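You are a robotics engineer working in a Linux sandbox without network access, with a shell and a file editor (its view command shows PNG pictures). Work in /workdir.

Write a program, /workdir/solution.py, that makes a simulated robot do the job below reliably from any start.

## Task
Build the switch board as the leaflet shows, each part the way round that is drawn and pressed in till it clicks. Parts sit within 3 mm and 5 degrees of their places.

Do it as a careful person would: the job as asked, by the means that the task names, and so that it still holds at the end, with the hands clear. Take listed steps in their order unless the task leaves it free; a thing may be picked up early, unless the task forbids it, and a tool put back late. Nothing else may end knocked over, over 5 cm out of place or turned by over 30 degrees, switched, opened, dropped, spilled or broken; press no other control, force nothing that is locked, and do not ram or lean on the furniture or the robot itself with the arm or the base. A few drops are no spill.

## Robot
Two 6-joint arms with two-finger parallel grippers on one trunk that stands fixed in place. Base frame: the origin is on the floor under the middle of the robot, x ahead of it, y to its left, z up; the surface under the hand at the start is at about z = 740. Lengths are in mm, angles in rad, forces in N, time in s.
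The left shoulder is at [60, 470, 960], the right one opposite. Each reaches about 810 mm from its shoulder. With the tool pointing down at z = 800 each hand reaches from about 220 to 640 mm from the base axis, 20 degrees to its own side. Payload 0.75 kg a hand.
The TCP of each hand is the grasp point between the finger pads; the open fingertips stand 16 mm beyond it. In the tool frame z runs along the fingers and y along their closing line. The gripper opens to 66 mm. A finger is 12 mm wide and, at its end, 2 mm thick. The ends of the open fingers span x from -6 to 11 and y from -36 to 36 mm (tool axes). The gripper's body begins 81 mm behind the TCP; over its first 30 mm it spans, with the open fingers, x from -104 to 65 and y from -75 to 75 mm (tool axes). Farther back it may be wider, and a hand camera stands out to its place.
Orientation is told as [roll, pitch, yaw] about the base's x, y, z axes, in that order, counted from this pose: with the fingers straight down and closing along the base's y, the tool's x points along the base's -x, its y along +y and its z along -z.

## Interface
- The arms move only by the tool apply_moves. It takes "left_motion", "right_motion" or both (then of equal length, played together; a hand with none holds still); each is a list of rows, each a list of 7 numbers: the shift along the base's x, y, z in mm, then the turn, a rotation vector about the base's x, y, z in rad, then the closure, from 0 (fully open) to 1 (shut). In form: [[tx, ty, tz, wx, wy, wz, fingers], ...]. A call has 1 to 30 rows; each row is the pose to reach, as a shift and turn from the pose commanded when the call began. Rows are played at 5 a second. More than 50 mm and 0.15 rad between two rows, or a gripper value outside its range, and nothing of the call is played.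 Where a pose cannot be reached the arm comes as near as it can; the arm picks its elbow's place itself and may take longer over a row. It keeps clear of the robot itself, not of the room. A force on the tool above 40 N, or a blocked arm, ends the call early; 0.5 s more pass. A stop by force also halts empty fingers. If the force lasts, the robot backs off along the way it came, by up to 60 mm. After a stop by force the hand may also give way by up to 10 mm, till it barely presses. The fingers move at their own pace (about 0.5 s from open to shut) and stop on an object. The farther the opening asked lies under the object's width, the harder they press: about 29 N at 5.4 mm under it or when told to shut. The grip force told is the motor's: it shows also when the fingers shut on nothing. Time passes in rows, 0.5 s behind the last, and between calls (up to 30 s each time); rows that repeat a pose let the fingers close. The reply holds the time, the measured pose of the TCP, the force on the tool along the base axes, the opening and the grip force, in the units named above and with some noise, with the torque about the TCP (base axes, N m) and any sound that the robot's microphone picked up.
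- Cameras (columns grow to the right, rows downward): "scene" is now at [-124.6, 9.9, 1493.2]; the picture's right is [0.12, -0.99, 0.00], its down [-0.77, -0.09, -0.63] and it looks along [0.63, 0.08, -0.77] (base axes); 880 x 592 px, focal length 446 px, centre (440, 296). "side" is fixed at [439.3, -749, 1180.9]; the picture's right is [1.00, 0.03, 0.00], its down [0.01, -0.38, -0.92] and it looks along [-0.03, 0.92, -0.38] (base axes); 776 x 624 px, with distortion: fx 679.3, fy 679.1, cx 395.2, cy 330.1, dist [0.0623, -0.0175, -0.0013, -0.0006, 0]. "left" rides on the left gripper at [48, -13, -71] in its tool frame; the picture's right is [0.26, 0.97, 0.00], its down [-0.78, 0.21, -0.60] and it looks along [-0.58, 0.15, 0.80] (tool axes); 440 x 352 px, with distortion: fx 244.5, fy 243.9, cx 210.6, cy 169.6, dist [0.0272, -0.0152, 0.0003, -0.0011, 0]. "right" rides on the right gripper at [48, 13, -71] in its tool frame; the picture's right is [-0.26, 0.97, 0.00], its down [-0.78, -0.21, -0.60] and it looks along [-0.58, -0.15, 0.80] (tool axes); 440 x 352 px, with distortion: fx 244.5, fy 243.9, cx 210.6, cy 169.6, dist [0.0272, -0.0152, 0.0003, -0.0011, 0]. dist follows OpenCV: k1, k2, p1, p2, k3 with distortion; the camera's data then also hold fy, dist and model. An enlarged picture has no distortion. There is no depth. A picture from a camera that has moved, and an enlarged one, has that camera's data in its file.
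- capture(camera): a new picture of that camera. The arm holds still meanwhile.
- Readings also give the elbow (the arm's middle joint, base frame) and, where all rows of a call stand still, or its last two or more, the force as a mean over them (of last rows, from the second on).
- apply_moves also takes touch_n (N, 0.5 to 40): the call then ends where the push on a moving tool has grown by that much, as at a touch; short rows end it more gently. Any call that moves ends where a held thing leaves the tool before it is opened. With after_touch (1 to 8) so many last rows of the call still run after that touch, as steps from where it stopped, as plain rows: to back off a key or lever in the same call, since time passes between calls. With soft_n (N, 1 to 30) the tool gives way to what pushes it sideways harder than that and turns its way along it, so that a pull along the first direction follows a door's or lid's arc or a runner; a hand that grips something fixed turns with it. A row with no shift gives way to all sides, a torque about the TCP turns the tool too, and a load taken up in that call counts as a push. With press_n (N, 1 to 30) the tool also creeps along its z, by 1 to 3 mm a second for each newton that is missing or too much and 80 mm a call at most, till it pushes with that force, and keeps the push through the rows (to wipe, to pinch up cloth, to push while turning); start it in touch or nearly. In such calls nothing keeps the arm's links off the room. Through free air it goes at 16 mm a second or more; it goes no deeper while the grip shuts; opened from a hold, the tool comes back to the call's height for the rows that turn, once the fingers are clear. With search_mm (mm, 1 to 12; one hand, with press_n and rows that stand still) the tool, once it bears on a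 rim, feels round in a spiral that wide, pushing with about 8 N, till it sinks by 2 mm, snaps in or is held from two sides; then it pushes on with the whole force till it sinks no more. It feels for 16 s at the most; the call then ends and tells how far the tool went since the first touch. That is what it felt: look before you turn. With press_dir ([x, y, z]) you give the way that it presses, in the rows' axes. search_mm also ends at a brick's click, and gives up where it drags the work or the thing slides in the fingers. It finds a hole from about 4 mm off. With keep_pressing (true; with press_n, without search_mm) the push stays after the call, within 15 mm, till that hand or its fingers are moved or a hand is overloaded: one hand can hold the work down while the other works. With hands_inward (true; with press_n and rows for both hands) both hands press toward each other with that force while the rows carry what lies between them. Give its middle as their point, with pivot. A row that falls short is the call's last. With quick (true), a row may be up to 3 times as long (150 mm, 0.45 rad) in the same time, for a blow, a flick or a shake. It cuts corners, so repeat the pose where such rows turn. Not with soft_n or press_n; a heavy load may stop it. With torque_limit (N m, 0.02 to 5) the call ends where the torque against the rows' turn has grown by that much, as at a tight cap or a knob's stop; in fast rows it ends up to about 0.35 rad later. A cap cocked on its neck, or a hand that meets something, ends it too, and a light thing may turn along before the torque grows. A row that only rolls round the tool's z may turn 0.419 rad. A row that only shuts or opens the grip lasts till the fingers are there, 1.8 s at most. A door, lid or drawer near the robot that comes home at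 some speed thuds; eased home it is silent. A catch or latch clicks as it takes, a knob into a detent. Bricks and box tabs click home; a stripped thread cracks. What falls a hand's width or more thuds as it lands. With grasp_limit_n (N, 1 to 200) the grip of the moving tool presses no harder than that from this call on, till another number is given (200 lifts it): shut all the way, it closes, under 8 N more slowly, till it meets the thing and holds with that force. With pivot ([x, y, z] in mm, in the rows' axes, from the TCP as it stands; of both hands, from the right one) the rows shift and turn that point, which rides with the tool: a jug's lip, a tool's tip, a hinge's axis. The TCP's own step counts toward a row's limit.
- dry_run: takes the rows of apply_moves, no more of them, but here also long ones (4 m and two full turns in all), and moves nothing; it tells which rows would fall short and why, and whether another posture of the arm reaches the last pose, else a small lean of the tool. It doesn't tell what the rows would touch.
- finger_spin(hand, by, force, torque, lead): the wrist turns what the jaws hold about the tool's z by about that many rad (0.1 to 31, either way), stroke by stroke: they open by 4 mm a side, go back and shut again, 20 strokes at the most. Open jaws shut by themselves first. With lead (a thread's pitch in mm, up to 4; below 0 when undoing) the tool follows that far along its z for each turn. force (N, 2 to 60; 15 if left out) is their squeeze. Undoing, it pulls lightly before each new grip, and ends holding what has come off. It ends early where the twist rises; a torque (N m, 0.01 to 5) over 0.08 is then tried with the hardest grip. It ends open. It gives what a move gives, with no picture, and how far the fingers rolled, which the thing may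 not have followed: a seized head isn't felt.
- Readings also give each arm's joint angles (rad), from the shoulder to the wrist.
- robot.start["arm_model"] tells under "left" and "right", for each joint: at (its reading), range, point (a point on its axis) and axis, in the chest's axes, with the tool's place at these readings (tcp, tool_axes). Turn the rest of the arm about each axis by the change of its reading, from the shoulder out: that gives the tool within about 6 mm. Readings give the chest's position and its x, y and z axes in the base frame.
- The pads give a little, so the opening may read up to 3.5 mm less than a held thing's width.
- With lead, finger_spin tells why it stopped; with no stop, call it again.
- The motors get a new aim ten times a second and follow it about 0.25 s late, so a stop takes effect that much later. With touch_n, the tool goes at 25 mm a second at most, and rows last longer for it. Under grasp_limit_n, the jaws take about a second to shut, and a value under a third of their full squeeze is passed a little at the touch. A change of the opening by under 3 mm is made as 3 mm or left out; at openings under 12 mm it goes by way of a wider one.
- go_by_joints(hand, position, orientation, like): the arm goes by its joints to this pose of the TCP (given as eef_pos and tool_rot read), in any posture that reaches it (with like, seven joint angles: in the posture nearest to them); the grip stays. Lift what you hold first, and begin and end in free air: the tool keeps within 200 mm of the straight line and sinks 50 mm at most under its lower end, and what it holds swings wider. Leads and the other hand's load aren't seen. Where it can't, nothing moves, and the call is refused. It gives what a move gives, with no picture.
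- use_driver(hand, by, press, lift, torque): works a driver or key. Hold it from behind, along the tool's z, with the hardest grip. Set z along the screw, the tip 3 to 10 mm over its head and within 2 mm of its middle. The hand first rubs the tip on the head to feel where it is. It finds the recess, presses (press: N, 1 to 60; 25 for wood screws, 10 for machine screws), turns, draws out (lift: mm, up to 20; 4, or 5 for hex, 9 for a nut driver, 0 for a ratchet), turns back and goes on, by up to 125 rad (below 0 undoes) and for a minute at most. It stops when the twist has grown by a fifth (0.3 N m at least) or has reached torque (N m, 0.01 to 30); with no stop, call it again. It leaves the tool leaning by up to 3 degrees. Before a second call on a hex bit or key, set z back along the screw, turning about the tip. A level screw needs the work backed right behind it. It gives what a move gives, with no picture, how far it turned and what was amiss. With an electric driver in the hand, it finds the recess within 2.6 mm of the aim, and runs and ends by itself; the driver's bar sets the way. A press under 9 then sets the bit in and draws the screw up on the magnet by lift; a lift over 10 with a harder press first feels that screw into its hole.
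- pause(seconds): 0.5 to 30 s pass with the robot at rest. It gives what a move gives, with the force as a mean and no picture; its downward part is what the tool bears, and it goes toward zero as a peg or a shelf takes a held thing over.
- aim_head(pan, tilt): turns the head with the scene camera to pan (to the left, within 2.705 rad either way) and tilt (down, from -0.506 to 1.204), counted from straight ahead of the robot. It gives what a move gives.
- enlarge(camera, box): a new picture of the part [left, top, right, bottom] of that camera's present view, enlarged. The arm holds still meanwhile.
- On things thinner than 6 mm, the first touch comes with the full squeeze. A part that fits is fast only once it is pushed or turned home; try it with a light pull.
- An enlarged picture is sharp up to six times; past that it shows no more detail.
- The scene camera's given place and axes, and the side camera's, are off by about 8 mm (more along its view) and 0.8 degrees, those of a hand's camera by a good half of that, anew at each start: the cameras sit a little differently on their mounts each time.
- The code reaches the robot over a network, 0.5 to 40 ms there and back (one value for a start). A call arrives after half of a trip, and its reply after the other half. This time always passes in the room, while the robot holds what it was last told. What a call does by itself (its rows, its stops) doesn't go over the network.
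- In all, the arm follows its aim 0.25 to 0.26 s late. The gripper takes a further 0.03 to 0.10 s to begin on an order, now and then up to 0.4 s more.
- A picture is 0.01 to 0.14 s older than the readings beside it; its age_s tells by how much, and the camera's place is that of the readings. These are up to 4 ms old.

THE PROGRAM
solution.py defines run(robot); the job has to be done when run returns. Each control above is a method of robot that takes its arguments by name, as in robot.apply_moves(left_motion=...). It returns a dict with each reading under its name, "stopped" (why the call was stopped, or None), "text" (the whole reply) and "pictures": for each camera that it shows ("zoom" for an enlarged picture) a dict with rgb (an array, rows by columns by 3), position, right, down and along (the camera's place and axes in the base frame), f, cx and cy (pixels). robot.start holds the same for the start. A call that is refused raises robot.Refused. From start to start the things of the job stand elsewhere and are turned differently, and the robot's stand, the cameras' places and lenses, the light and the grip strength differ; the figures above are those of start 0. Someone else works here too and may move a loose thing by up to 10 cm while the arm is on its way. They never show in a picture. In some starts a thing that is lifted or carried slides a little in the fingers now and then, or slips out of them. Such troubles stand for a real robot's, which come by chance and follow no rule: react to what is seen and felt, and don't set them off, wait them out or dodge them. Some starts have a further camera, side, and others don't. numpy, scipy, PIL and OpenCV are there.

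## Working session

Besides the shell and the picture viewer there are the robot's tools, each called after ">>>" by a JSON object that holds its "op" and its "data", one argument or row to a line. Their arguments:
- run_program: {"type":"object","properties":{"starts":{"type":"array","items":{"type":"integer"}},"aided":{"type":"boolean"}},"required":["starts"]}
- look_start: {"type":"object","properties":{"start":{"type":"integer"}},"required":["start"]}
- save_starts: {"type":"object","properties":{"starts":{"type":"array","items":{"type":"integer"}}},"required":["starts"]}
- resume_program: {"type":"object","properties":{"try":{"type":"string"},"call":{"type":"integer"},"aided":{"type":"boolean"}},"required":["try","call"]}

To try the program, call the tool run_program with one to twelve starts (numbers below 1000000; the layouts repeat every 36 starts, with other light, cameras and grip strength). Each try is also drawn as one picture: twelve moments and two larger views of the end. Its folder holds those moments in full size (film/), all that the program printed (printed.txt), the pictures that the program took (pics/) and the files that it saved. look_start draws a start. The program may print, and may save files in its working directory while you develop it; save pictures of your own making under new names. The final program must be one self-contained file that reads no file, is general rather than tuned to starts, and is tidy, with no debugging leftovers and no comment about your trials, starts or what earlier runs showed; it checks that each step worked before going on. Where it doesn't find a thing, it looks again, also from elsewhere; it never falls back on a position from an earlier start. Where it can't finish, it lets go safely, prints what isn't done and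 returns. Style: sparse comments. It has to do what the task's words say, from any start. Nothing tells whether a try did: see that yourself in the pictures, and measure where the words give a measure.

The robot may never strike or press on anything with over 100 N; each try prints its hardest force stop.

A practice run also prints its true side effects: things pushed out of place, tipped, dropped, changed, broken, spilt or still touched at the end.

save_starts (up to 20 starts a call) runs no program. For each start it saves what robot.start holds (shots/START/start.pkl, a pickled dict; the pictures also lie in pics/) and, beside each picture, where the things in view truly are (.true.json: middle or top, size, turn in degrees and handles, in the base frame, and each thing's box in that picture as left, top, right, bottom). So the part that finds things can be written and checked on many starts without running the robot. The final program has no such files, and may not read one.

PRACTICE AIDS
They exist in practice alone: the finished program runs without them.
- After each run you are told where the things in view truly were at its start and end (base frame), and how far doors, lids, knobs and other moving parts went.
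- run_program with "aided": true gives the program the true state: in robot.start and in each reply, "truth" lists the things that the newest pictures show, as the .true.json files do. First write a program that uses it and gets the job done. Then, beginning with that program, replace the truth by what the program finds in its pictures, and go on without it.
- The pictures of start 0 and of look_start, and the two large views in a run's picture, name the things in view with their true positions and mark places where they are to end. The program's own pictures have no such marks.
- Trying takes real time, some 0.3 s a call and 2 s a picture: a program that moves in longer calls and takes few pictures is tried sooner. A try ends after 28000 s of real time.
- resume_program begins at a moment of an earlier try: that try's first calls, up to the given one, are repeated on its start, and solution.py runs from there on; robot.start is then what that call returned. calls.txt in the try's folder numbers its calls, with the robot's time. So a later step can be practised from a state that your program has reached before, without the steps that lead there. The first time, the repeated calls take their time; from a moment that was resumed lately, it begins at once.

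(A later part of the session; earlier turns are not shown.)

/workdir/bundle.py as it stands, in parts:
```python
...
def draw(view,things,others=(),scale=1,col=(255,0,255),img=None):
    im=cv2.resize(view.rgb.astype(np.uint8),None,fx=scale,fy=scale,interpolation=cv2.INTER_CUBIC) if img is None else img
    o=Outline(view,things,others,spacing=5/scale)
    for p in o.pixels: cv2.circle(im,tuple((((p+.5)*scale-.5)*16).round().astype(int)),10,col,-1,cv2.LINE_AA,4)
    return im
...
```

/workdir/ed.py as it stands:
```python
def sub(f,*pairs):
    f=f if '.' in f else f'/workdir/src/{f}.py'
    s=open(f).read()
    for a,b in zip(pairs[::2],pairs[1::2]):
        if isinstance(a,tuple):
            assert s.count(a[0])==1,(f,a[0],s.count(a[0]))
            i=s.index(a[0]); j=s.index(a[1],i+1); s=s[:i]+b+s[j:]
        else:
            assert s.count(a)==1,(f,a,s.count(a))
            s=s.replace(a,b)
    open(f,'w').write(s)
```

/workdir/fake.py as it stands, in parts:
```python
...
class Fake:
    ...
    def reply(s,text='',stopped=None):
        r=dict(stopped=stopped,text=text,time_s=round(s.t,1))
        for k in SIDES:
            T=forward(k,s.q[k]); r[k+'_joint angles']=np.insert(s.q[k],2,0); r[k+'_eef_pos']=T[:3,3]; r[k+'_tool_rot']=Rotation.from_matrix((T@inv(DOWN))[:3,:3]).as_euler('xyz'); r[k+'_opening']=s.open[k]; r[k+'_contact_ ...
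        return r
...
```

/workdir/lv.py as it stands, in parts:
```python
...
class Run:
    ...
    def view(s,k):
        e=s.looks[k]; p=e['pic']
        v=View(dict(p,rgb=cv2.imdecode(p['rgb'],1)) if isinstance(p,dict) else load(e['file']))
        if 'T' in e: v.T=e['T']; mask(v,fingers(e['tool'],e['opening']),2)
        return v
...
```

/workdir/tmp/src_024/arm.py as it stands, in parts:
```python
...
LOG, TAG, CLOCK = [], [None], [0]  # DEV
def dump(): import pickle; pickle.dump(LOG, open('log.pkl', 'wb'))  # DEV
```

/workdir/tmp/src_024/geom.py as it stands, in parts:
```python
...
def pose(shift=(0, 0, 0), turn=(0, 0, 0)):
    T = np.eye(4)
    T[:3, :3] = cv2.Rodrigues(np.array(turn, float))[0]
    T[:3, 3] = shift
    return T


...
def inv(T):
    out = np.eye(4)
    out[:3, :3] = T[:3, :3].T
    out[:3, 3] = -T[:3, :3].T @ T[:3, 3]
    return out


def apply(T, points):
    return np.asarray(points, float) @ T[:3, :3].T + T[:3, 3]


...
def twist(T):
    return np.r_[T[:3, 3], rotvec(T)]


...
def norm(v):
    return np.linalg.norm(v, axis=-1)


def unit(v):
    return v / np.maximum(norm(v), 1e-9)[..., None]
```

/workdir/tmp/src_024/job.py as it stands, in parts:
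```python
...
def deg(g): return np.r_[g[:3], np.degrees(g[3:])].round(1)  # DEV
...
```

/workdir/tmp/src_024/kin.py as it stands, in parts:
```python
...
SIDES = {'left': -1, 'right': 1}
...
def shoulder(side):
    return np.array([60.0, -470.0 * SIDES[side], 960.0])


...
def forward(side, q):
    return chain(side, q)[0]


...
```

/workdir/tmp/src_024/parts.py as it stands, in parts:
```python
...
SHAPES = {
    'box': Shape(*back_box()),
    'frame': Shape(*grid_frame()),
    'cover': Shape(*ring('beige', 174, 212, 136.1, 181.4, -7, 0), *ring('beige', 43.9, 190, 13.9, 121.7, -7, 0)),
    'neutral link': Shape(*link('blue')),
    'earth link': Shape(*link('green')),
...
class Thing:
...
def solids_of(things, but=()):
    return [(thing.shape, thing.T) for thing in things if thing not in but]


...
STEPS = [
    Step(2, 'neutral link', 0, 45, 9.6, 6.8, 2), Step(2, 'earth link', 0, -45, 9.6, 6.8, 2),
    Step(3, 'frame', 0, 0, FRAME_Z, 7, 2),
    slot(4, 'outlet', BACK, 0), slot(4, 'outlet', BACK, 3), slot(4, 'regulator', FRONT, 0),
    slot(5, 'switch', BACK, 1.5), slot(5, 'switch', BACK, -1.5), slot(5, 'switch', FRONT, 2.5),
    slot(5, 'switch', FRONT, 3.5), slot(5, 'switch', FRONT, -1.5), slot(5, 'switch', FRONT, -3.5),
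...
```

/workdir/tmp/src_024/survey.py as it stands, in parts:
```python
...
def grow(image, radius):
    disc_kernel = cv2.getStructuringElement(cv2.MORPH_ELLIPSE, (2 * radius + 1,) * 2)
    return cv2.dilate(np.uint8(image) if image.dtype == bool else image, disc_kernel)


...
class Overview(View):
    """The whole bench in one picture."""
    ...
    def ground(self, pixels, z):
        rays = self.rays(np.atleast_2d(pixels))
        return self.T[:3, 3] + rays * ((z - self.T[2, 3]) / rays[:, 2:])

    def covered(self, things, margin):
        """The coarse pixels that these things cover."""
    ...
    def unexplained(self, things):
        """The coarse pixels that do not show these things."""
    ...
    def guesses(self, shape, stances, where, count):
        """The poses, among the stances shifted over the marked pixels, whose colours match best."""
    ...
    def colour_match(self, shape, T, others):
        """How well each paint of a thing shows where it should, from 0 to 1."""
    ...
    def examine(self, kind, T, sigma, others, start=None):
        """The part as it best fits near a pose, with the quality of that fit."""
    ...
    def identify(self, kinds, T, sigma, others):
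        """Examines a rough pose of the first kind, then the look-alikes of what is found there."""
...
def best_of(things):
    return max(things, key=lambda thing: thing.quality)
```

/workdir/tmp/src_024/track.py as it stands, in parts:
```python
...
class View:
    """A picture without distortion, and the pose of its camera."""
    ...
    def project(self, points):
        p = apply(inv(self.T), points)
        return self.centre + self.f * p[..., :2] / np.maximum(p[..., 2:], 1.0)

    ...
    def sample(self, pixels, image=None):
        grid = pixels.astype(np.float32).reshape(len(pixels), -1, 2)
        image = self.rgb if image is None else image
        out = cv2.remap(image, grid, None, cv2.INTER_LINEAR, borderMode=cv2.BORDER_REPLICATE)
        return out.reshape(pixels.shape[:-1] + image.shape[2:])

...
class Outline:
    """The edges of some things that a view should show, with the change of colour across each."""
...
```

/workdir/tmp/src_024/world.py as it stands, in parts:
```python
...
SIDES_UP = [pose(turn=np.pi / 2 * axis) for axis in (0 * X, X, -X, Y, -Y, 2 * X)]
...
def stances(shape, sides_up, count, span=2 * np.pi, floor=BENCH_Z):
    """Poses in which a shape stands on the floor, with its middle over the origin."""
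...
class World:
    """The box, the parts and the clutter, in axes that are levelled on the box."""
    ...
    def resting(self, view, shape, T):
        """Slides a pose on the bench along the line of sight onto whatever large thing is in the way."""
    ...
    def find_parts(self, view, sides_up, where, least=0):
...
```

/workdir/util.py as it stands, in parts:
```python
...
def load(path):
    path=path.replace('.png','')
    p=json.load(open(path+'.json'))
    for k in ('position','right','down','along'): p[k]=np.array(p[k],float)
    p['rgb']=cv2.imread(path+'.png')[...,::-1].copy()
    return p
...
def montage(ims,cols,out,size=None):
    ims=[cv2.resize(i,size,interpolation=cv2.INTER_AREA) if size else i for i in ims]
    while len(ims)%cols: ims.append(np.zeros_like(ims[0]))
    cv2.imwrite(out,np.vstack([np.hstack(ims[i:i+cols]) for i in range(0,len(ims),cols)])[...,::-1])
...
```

```bash
cd /workdir && export OMP_NUM_THREADS=1 OPENBLAS_NUM_THREADS=1; cat > an66.py <<'E'
from lv import *
np.set_printoptions(precision=1,suppress=True,linewidth=200)
rows=[]
for f in sorted(glob.glob('runs/02[34]_start*/log.pkl')):
    L=pickle.load(open(f,'rb'))
    for side in SIDES:
        E=[e for e in L if e.get('side')==side and 'q' in e and 'pic' not in e]
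        for i,e in enumerate(E[:-1]):
            if 'goal' in e and e['free'] and i:
                A,B,C=(forward(side,e[k]) for k in ('start','goal','q')); d=(B-A)[:3,3]
                kind='far' if norm(d[:2])>15 else 'up' if d[2]>8 else 'down' if d[2]<-8 else None
                n=E[i+1]; ne=(forward(side,n['q'])-forward(side,n['goal']))[2,3] if 'goal' in n and n['free'] else np.nan
                rows.append((kind,e['tag'],norm((B[:3,3]-shoulder(side))[:2]),(C-B)[2,3],1000*(e['q']-e['goal'])[[1,2,4]],ne,d[2]))
for kind in ('up','down','far'):
  for tag in ('pick','insert','press'):
    out=''
    for lo,hi in ((300,550),(550,650),(650,700),(700,800)):
        v=[r for r in rows if r[0]==kind and r[1]==tag and lo<r[2]<hi]
        if len(v)>3: z=[r[3] for r in v]; out+=f' | {lo}: n{len(v)} {np.mean(z):.1f}±{np.std(z):.1f} q{np.mean([r[4] for r in v],0).round().astype(int)} next {np.nanmean([r[5] for r in v]+[0]):.0f}'
    print(kind,tag,out)
E
python3 an66.py
```

```text
up pick  | 300: n268 -5.1±2.2 q[12  0  0] next 2 | 550: n116 -9.4±2.2 q[16  0  0] next 5 | 650: n21 -10.2±4.8 q[16 -3  4] next 4
up insert  | 300: n41 -6.1±1.3 q[10  4  0] next 2 | 550: n186 -8.8±3.0 q[14  2  1] next 1 | 650: n156 -9.4±3.6 q[14 -1  1] next 3 | 700: n88 -9.7±6.0 q[16 -4  4] next 4
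up press  | 300: n37 -6.2±2.8 q[11  1  1] next 3 | 550: n209 -7.3±5.3 q[11  1  2] next 5 | 650: n149 -8.1±6.3 q[12 -1  2] next 5 | 700: n52 -9.1±7.5 q[13 -2  2] next 6
down pick  | 300: n274 1.6±1.2 q[-3 -1  3] next 0 | 550: n115 1.8±1.4 q[-2 -3  3] next 0 | 650: n21 2.2±2.1 q[-4  1  1] next 0 | 700: n4 -0.0±3.9 q[-1  3 -3] next 2
down insert  | 300: n35 1.6±1.6 q[-1 -5  4] next 0 | 550: n152 1.9±2.1 q[-1 -4  3] next 2 | 650: n100 1.6±2.0 q[ 1 -8  4] next -0 | 700: n35 1.8±3.8 q[ 0 -7  3] next 0
down press  | 650: n8 6.2±2.2 q[ -6 -13  15] next 0
far pick  | 300: n268 3.5±2.2 q[-7 -2  8] next 2 | 550: n123 3.4±2.5 q[-6 -2  5] next 2 | 650: n26 3.7±2.7 q[-5 -1  4] next 1
far insert  | 300: n35 2.6±1.9 q[-1 -8  9] next 2 | 550: n142 3.6±2.7 q[-2 -8  7] next 2 | 650: n102 2.9±2.6 q[  0 -12   8] next 1 | 700: n41 3.7±2.6 q[  3 -20   9] next -1
far press  | 300: n4 3.6±2.1 q[-5 -4  5] next 0 | 550: n27 1.7±3.1 q[-1 -5  6] next -3 | 650: n55 2.5±4.1 q[-1 -7  6] next -2 | 700: n29 3.1±5.2 q[ -1 -10   9] next 0
```

```bash
cd /workdir && export OMP_NUM_THREADS=1 OPENBLAS_NUM_THREADS=1; cat > e1.py <<'E'
from ed import sub
sub('arm',"if reply['stopped'] or 'out of reach' in reply['text']:","if reply['stopped'] or ('out of reach' in reply['text'] and np.abs(self.q - self.aim).max() > 0.15):",
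"print(reply['text'][:300], self.q, TAG[0])","print([l for l in reply['text'].splitlines() if 'reach' in l], self.q, TAG[0])")
sub('plan','room.min() > 12','room.min() > 20')
E
python3 e1.py; cat > an67.py <<'E'
from lv import *
def scene(R,k,lost):
    e=R.looks[k]; n=e['notes'].get('world') or e['notes']['around']; m=8 if 'world' in e['notes'] else 4
    tiles=[load(R.looks[j]['file']) for j in range(k-m+1,k+1)]
    v=Overview(tiles,n['correction'] if m==8 else n['tool']@n['mount']@inv(View(tiles[0]).told))
    w=World()
    for a,T,f in n['things']:
        if f or a!=lost:
            w.things.append(Thing(a,T))
            if f: w.fitted.append(w.things[-1])
    return v,w,n
if __name__=='__main__':
  R=Run('024_start55'); ims=[]
  for k in (136,148):
    v,w,n=scene(R,k,'knob'); S=solids_of(w.things); sh=SHAPES['knob']
    T=w.things[0].T@STEPS[17].place@pose((24,-4,0)); th=v.examine('knob',T,(4,4,4,.15,.15,.15),S); print('true fit',round(th.quality,2),deg(twist(inv(T)@th.T)),round(v.colour_match(sh,th.T,S),2))
    c=np.int32(v.project(th.middle)/4); un=v.unexplained(S); print('unexplained',un[c[1],c[0]],un[c[1]-3:c[1]+4,c[0]-3:c[0]+4].mean())
    where=np.zeros_like(un); where[c[1]-6:c[1]+7,c[0]-6:c[0]+7]=1
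    for G in v.guesses(sh,stances(sh,SIDES_UP,12,np.pi),where,3):
        S2=w.resting(v,sh,G); f=best_of(v.identify(['knob'],S2,(4,4,4,.15,.15,.15),S)); print(' guess',deg(twist(G)),deg(twist(S2))[:3],round(f.quality,2))
    a=np.uint8(v.small); b=a.copy(); b[un&v.covered(S,0)]=(255,0,0)
    ims+=[cv2.resize(x[c[1]-60:c[1]+60,c[0]-60:c[0]+60],None,fx=2.5,fy=2.5) for x in (a,b)]
  montage(ims,4,'tmp/m.png')
E
python3 an67.py
```

```text
true fit 0.29 [ 2.6 -1.5 -0.1 -0.2 -1.7 -0.9] 0.49
unexplained False 0.0
 guess [546.3 144.3 755.1 -89.4 -11.8  11.8] [495.8 133.  810.8] 0.1
 guess [553.5 156.2 755.1 -89.4 -11.8  11.8] [502.4 144.  810.8] 0.1
 guess [548.7 130.  755.1 -89.4 -11.8  11.8] [498.  119.8 810.8] 0.1
true fit 0.33 [ 1.7 -1.2 -0.   0.1  0.4  1.2] 0.9
unexplained False 0.0
 guess [504.4 115.2 755.1 -75.7 -58.1  58.1] [494.5 127.2 810.8] 0.13
 guess [492.3 127.1 740.1   0.    0.    0. ] [483.6 137.1 795.8] 0.31
 guess [512.1 123.2 755.1 -84.9 -35.2  35.2] [498.1 135.4 822.5] 0.07
```

View /workdir/tmp/m.png

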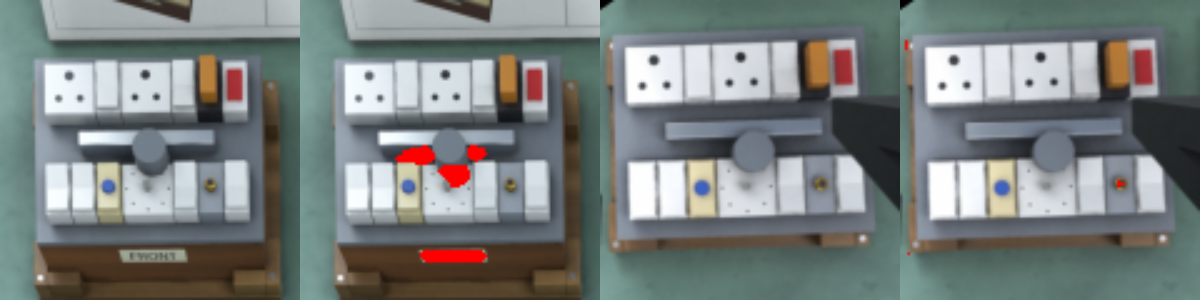

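```bash
cd /workdir && export OMP_NUM_THREADS=1 OPENBLAS_NUM_THREADS=1; cat > an68.py <<'E'
from an67 import *
ims=[]; cases=[]
for f in sorted(glob.glob('runs/02[0-4]_start*/log.pkl')):
    name=f.split('/')[1]
    try: R=Run(name)
    except Exception as e: continue
    seen=[]
    for e in R.looks:
        n=e['notes'].get('world')
        if not n or e['k']<10 or 'correction' not in n: continue
        box=n['things'][0][1]; kinds=[s.kind for s in STEPS]
        for a,T,ft in n['things'][1:]: kinds.remove(a)
        on=[a for a,T,ft in n['things'] if not ft and norm((T-box)[:2,3])<110 and T[2,3]>745]
        lost=[a for a in kinds+on if a not in('frame','cover')]
        key=(tuple(lost),sum(ft for _,_,ft in n['things']))
        if lost and seen.count(key)<1:
            seen.append(key)
            try: v,w,n=scene(R,e['k'],None)
            except Exception: continue
            c=np.int32(v.project(box[:3,3]+40*Z)); im=cv2.resize(np.uint8(v.rgb[max(c[1]-220,0):c[1]+200,c[0]-230:c[0]+230]),(200,182))
            cv2.putText(im,f'{len(cases)} {lost[0][:9]}',(3,14),0,.5,(255,255,0),1); ims.append(im); cases.append((name,e['k'],lost[0]))
pickle.dump(cases,open('tmp/cases.pkl','wb')); print(len(cases)); montage(ims,7,'tmp/m.png')
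E
python3 an68.py 2>&1 | tail -n 3
```

```text
18
```

View /workdir/tmp/m.png

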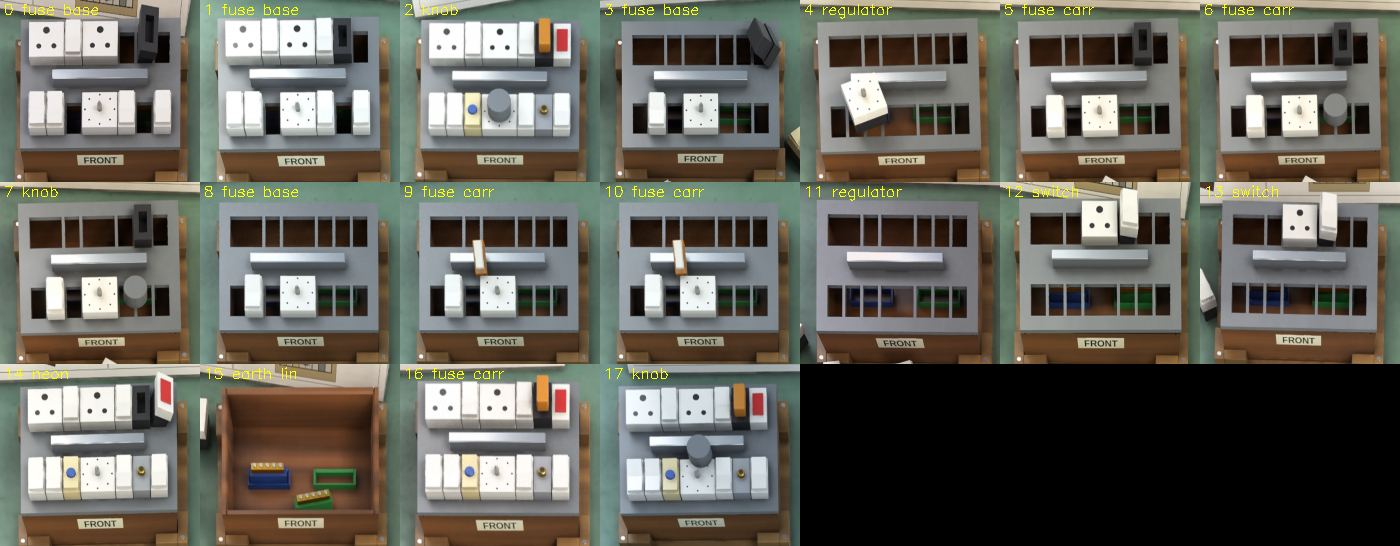

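```bash
cd /workdir && export OMP_NUM_THREADS=1 OPENBLAS_NUM_THREADS=1; cat > an69.py <<'E'
from an67 import *
import io,contextlib
cases=pickle.load(open('tmp/cases.pkl','rb')); runs={}; ims=[]; out=''
extra=[('024_start55',148,'knob'),('024_start55',144,'knob')]
for i,(name,k,lost) in enumerate(cases+extra):
    if i in (6,10): continue
    R=runs.setdefault(name,None) or Run(name); runs={name:R}
    v,w,n=scene(R,k,lost); before=len(w.things); box=w.things[0].T
    for a,T,f in n['things']:
        if a==lost and not f and norm((T-box)[:2,3])>130 and abs(T[2,3]-740)<1: w.things.append(Thing(a,T)); before+=1
    t0=time.time()
    with contextlib.redirect_stdout(io.StringIO()): w.find_parts(v,SIDES_UP,v.covered(solids_of(w.things[:1]),12))
    new=w.things[before:]; out+=f'{i} {lost[:6]} '+str([(round(float(t.quality),2),(t.middle-box[:3,3]).round().astype(int).tolist()) for t in new])+f' {time.time()-t0:.0f}s; '
    im=draw(v,solids_of(new),solids_of(w.things[:before]),1) if new else np.uint8(v.rgb)
    c=np.int32(v.project(box[:3,3]+40*Z)); im=cv2.resize(im[max(c[1]-220,0):c[1]+200,c[0]-230:c[0]+230],(230,210),interpolation=cv2.INTER_AREA)
    cv2.putText(im,f'{i}',(3,14),0,.5,(255,255,0),1); ims.append(im)
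print(out); montage(ims,6,'tmp/m.png')
E
python3 an69.py
```

```text
0 fuse b [(0.19, [133, -65, 10])] 3s; 1 fuse b [(0.26, [38, -56, 77])] 1s; 2 knob [] 2s; 3 fuse b [(0.23, [-53, 33, 78])] 3s; 4 regula [] 6s; 5 fuse c [] 2s; 7 knob [(0.19, [-9, -46, 23])] 1s; 8 fuse b [(0.2, [-51, -35, 76])] 3s; 9 fuse c [] 2s; 11 regula [] 4s; 12 switch [(0.53, [40, -36, 71])] 1s; 13 switch [(0.49, [39, -36, 72])] 1s; 14 neon [(0.71, [46, -82, 65])] 1s; 15 earth  [(0.16, [1, -49, 15])] 2s; 16 fuse c [(0.21, [49, -52, 72])] 1s; 17 knob [] 2s; 18 knob [] 2s; 19 knob [(0.18, [-123, -108, 17])] 2s; 
```

```bash
cd /workdir && export OMP_NUM_THREADS=1 OPENBLAS_NUM_THREADS=1; cat > an70.py <<'E'
from an67 import *
import os
if not os.path.exists('tmp/scenes.pkl'):
    cases=pickle.load(open('tmp/cases.pkl','rb'))+[('024_start55',148,'knob'),('024_start55',144,'knob')]; runs={}; S=[]
    for i,(name,k,lost) in enumerate(cases):
        if i in (6,10): continue
        R=runs.get(name) or Run(name); runs={name:R}
        v,w,n=scene(R,k,lost); v.rgb=np.uint8(v.rgb); v.like=np.float16(v.like); v.light=np.float32(v.light)
        S.append((i,lost,v,[(t.kind,t.T,t in w.fitted) for t in w.things]))
    pickle.dump(S,open('tmp/scenes.pkl','wb'))
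def scenes():
    for i,lost,v,th in pickle.load(open('tmp/scenes.pkl','rb')):
        v=copy.copy(v); v.rgb=np.float32(v.rgb); v.like=np.float32(v.like); w=World()
        for a,T,f in th:
            w.things.append(Thing(a,T))
            if f: w.fitted.append(w.things[-1])
        yield i,lost,v,w

class StrayEdges:
    """The edges on and in the box that the known things do not account for, by direction and at half size."""
    def __init__(self, view, things):
        self.view=view
        corners = view.project(apply(things[0][1], things[0][0].corners))
        self.low, high = corners.min(0) - 60, corners.max(0) + 60
        grid = np.dstack(np.meshgrid(*(np.arange(a, b, 2) for a, b in zip(self.low, high))))
        u, v = (view.sample(grid + step) - view.sample(grid - step) for step in ((1.5, 0), (0, 1.5)))
        slope = cv2.GaussianBlur(np.dstack([(u * u - v * v).sum(2), (2 * u * v).sum(2)]), (0, 0), 0.7)
        strength = norm(slope) / (norm(slope) + (8 + 0.1*view.sample(grid).mean(2)) ** 2)
        known = np.zeros((12, *strength.shape), np.uint8)
        known[self.cells(Outline(view, things, spacing=2), self.low, strength.shape)] = 1
        self.layers = []
        for k in range(12):
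            along = (0.5 + 0.5 * unit(slope) @ (np.cos(k * np.pi / 6), np.sin(k * np.pi / 6))) ** 10
            self.layers.append(cv2.GaussianBlur(grow(np.float32(strength * along * (1 - 0.75 * grow(known[[k - 1, k, k - 11]].max(0), 2))), 1),(0,0),0.8))
    def cells(self, outline, origin, size):
        u, v = np.clip((outline.pixels - origin) / 2 + 0.5, 0, np.subtract(size[::-1], 1)).astype(int).T
        return (np.arctan2(*outline.across.T[::-1]) * 12 / np.pi).round().astype(int) % 12, v, u
    def support(self, shape, T, others):
        o=Outline(self.view,[(shape,T)],others,3); return np.array(self.layers)[self.cells(o,self.low,self.layers[0].shape)].sum()/(len(o.pixels)+20)
    def guesses(self, shape, stances, centre, count):
        h, w = self.layers[0].shape; r = 28; scores = []
        for T in stances:
            T = pose(centre - apply(T, shape.middle)) @ T
            cells = self.cells(Outline(self.view, [(shape, T)], spacing=5), self.view.project(centre) - 2 * r, (2 * r, 2 * r))
            scores.append(sum(self.layers[k][v:h - 2 * r + v, u:w - 2 * r + u] for k, v, u in zip(*cells)) / (len(cells[0]) + 10))
        scores = np.array(scores)
        for _ in range(count):
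            k, v, u = np.unravel_index(scores.argmax(), scores.shape); s=scores.max()
            middle = apply(stances[k], shape.middle)
            yield s, pose(self.view.ground(self.low + 2 * (np.array([u, v]) + r), middle[2])[0] - middle) @ stances[k]
            scores[:, max(v - 5, 0):v + 6, max(u - 5, 0):u + 6] *= 0.9
            scores[k // 12 * 12:][:12, max(v - 5, 0):v + 6, max(u - 5, 0):u + 6] = 0
if __name__=='__main__':
  ims=[]
  for i,lost,v,w in scenes():
    t0=time.time(); S=solids_of(w.things); E=StrayEdges(v,S); box=w.things[0].T; sh=SHAPES[lost]; res=[]
    for n,(s,G) in enumerate(E.guesses(sh,stances(sh,SIDES_UP,12,np.pi),box[:3,3]+65*Z,10)):
        f=best_of(v.identify([lost],w.resting(v,sh,G),(4,4,4,.2,.2,.2),S)); res.append((f.quality,E.support(sh,f.T,S),s,n,f))
    res.sort(key=lambda r:-r[0]*r[1]**2)
    print(i,lost[:6],' | '.join(f'q{q:.2f} e{e:.2f} g{s:.2f} #{n} {(f.middle-box[:3,3]).round().astype(int)}' for q,e,s,n,f in res[:2]),f'{time.time()-t0:.0f}s')
    im=draw(v,solids_of([res[0][4]]),S,1)
    c=np.int32(v.project(box[:3,3]+40*Z)); im=cv2.resize(im[max(c[1]-220,0):c[1]+200,c[0]-230:c[0]+230],(230,210),interpolation=cv2.INTER_AREA)
    cv2.putText(im,f'{i}',(3,14),0,.5,(255,255,0),1); ims.append(im)
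  montage(ims,6,'tmp/m.png')
E
python3 an70.py
```

```text
0 fuse b q0.57 e0.62 g0.55 #1 [106 -61  15] | q0.18 e0.41 g0.49 #6 [117 -65  21] 4s
1 fuse b q0.11 e0.54 g0.53 #2 [25 32 70] | q0.09 e0.53 g0.54 #1 [21 32 80] 5s
2 knob q0.53 e0.57 g0.60 #0 [-46   0  76] | q0.35 e0.53 g0.49 #2 [-48  -1  78] 3s
3 fuse b q0.00 e0.10 g0.36 #7 [-82  -1   6] | q0.00 e0.10 g0.39 #3 [-82  -9   6] 2s
4 regula q0.37 e0.47 g0.39 #0 [-39  41  76] | q0.37 e0.48 g0.26 #6 [-38  41  76] 5s
5 fuse c q0.00 e0.00 g0.42 #0 [-56 -14  10] | q0.00 e0.00 g0.42 #1 [-57   3  10] 1s
7 knob q0.37 e0.51 g0.61 #0 [  0 -46  16] | q0.31 e0.47 g0.50 #1 [ -2 -47  17] 3s
8 fuse b q0.00 e0.10 g0.36 #3 [-82   9   6] | q0.00 e0.11 g0.37 #1 [-82  -4   6] 2s
9 fuse c q0.33 e0.57 g0.41 #4 [-12  21  78] | q0.30 e0.59 g0.50 #1 [-6 22 72] 2s
11 regula q0.08 e0.24 g0.24 #8 [-78  -6  72] | q0.04 e0.34 g0.29 #0 [-92  12  27] 4s
12 switch q0.21 e0.38 g0.46 #6 [113 -36  21] | q0.22 e0.30 g0.42 #8 [100 -34  20] 3s
13 switch q0.12 e0.41 g0.38 #9 [104 -39  16] | q0.20 e0.30 g0.39 #8 [104 -37  18] 3s
14 neon q0.63 e0.63 g0.51 #3 [ 45 -82  66] | q0.32 e0.49 g0.47 #8 [23 32 75] 3s
15 earth  q0.34 e0.62 g0.52 #0 [-38 -16  21] | q0.33 e0.52 g0.42 #9 [-44 -18  12] 2s
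16 fuse c q0.35 e0.37 g0.41 #5 [ 37 -57  78] | q0.08 e0.40 g0.45 #0 [ 28 -17  77] 2s
17 knob q0.28 e0.54 g0.59 #0 [-11  -4  66] | q0.19 e0.48 g0.48 #1 [-9 -4 63] 3s
18 knob q0.31 e0.46 g0.52 #0 [-19  -6  72] | q0.18 e0.39 g0.42 #3 [-18  -7  67] 4s
19 knob q0.24 e0.42 g0.48 #0 [-17  -7  72] | q0.03 e0.42 g0.39 #2 [-53  61  84] 3s
```

View /workdir/tmp/m.png

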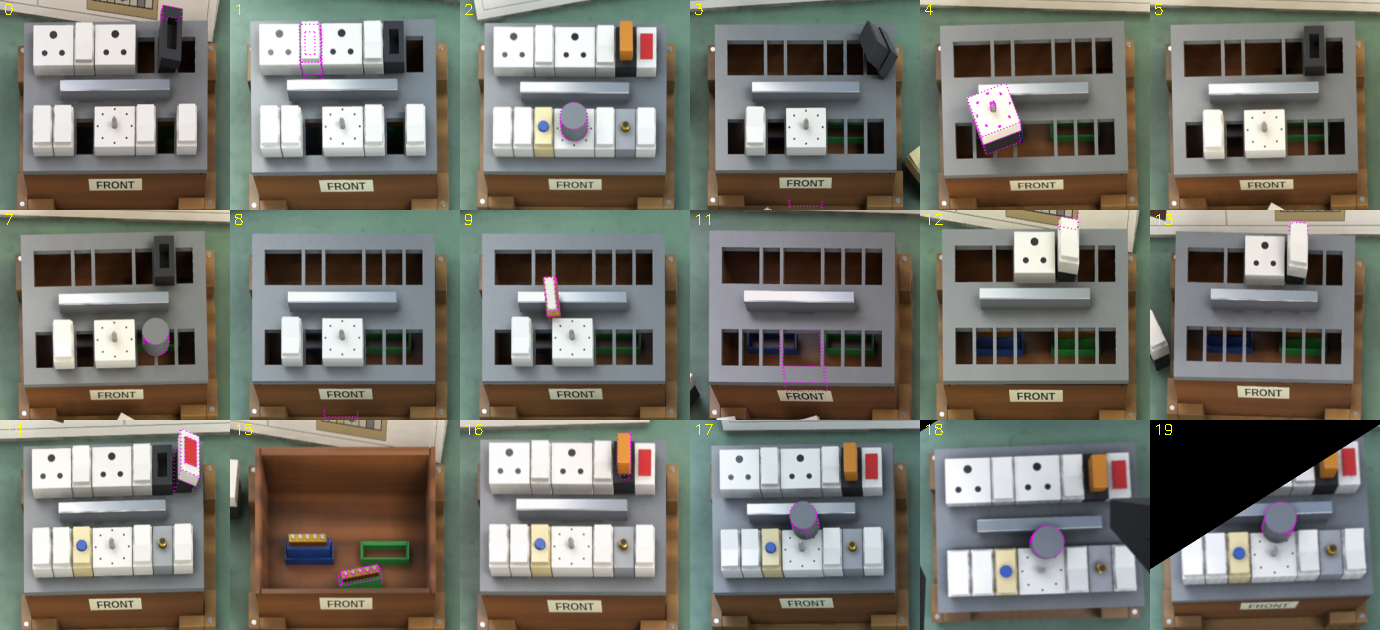

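```bash
cd /workdir && wc -l src/*.py && cat an70.py
```

```text
   305 src/arm.py
   184 src/arm_old.py
    75 src/geom.py
   488 src/job.py
    56 src/kin.py
   184 src/parts.py
   199 src/plan.py
   202 src/survey.py
   266 src/track.py
    36 src/w0.py
   204 src/world.py
    39 src/x1.py
    14 src/x10.py
    40 src/x2.py
    54 src/x3.py
    62 src/x4.py
    30 src/x5.py
    18 src/x6.py
    30 src/x7.py
    61 src/x8.py
    16 src/x9.py
  2563 total
from an67 import *
import os
if not os.path.exists('tmp/scenes.pkl'):
    cases=pickle.load(open('tmp/cases.pkl','rb'))+[('024_start55',148,'knob'),('024_start55',144,'knob')]; runs={}; S=[]
    for i,(name,k,lost) in enumerate(cases):
        if i in (6,10): continue
        R=runs.get(name) or Run(name); runs={name:R}
        v,w,n=scene(R,k,lost); v.rgb=np.uint8(v.rgb); v.like=np.float16(v.like); v.light=np.float32(v.light)
        S.append((i,lost,v,[(t.kind,t.T,t in w.fitted) for t in w.things]))
    pickle.dump(S,open('tmp/scenes.pkl','wb'))
def scenes():
    for i,lost,v,th in pickle.load(open('tmp/scenes.pkl','rb')):
        v=copy.copy(v); v.rgb=np.float32(v.rgb); v.like=np.float32(v.like); w=World()
        for a,T,f in th:
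            w.things.append(Thing(a,T))
            if f: w.fitted.append(w.things[-1])
        yield i,lost,v,w

class StrayEdges:
    """The edges on and in the box that the known things do not account for, by direction and at half size."""
    def __init__(self, view, things):
        self.view=view
        corners = view.project(apply(things[0][1], things[0][0].corners))
        self.low, high = corners.min(0) - 60, corners.max(0) + 60
        grid = np.dstack(np.meshgrid(*(np.arange(a, b, 2) for a, b in zip(self.low, high))))
        u, v = (view.sample(grid + step) - view.sample(grid - step) for step in ((1.5, 0), (0, 1.5)))
        slope = cv2.GaussianBlur(np.dstack([(u * u - v * v).sum(2), (2 * u * v).sum(2)]), (0, 0), 0.7)
        strength = norm(slope) / (norm(slope) + (8 + 0.1*view.sample(grid).mean(2)) ** 2)
        known = np.zeros((12, *strength.shape), np.uint8)
        known[self.cells(Outline(view, things, spacing=2), self.low, strength.shape)] = 1
        self.layers = []
        for k in range(12):
            along = (0.5 + 0.5 * unit(slope) @ (np.cos(k * np.pi / 6), np.sin(k * np.pi / 6))) ** 10
            self.layers.append(cv2.GaussianBlur(grow(np.float32(strength * along * (1 - 0.75 * grow(known[[k - 1, k, k - 11]].max(0), 2))), 1),(0,0),0.8))
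    def cells(self, outline, origin, size):
        u, v = np.clip((outline.pixels - origin) / 2 + 0.5, 0, np.subtract(size[::-1], 1)).astype(int).T
        return (np.arctan2(*outline.across.T[::-1]) * 12 / np.pi).round().astype(int) % 12, v, u
    def support(self, shape, T, others):
        o=Outline(self.view,[(shape,T)],others,3); return np.array(self.layers)[self.cells(o,self.low,self.layers[0].shape)].sum()/(len(o.pixels)+20)
    def guesses(self, shape, stances, centre, count):
        h, w = self.layers[0].shape; r = 28; scores = []
        for T in stances:
            T = pose(centre - apply(T, shape.middle)) @ T
            cells = self.cells(Outline(self.view, [(shape, T)], spacing=5), self.view.project(centre) - 2 * r, (2 * r, 2 * r))
            scores.append(sum(self.layers[k][v:h - 2 * r + v, u:w - 2 * r + u] for k, v, u in zip(*cells)) / (len(cells[0]) + 10))
        scores = np.array(scores)
        for _ in range(count):
            k, v, u = np.unravel_index(scores.argmax(), scores.shape); s=scores.max()
            middle = apply(stances[k], shape.middle)
            yield s, pose(self.view.ground(self.low + 2 * (np.array([u, v]) + r), middle[2])[0] - middle) @ stances[k]
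            scores[:, max(v - 5, 0):v + 6, max(u - 5, 0):u + 6] *= 0.9
            scores[k // 12 * 12:][:12, max(v - 5, 0):v + 6, max(u - 5, 0):u + 6] = 0
if __name__=='__main__':
  ims=[]
  for i,lost,v,w in scenes():
    t0=time.time(); S=solids_of(w.things); E=StrayEdges(v,S); box=w.things[0].T; sh=SHAPES[lost]; res=[]
    for n,(s,G) in enumerate(E.guesses(sh,stances(sh,SIDES_UP,12,np.pi),box[:3,3]+65*Z,10)):
        f=best_of(v.identify([lost],w.resting(v,sh,G),(4,4,4,.2,.2,.2),S)); res.append((f.quality,E.support(sh,f.T,S),s,n,f))
    res.sort(key=lambda r:-r[0]*r[1]**2)
    print(i,lost[:6],' | '.join(f'q{q:.2f} e{e:.2f} g{s:.2f} #{n} {(f.middle-box[:3,3]).round().astype(int)}' for q,e,s,n,f in res[:2]),f'{time.time()-t0:.0f}s')
    im=draw(v,solids_of([res[0][4]]),S,1)
    c=np.int32(v.project(box[:3,3]+40*Z)); im=cv2.resize(im[max(c[1]-220,0):c[1]+200,c[0]-230:c[0]+230],(230,210),interpolation=cv2.INTER_AREA)
    cv2.putText(im,f'{i}',(3,14),0,.5,(255,255,0),1); ims.append(im)
  montage(ims,6,'tmp/m.png')
```

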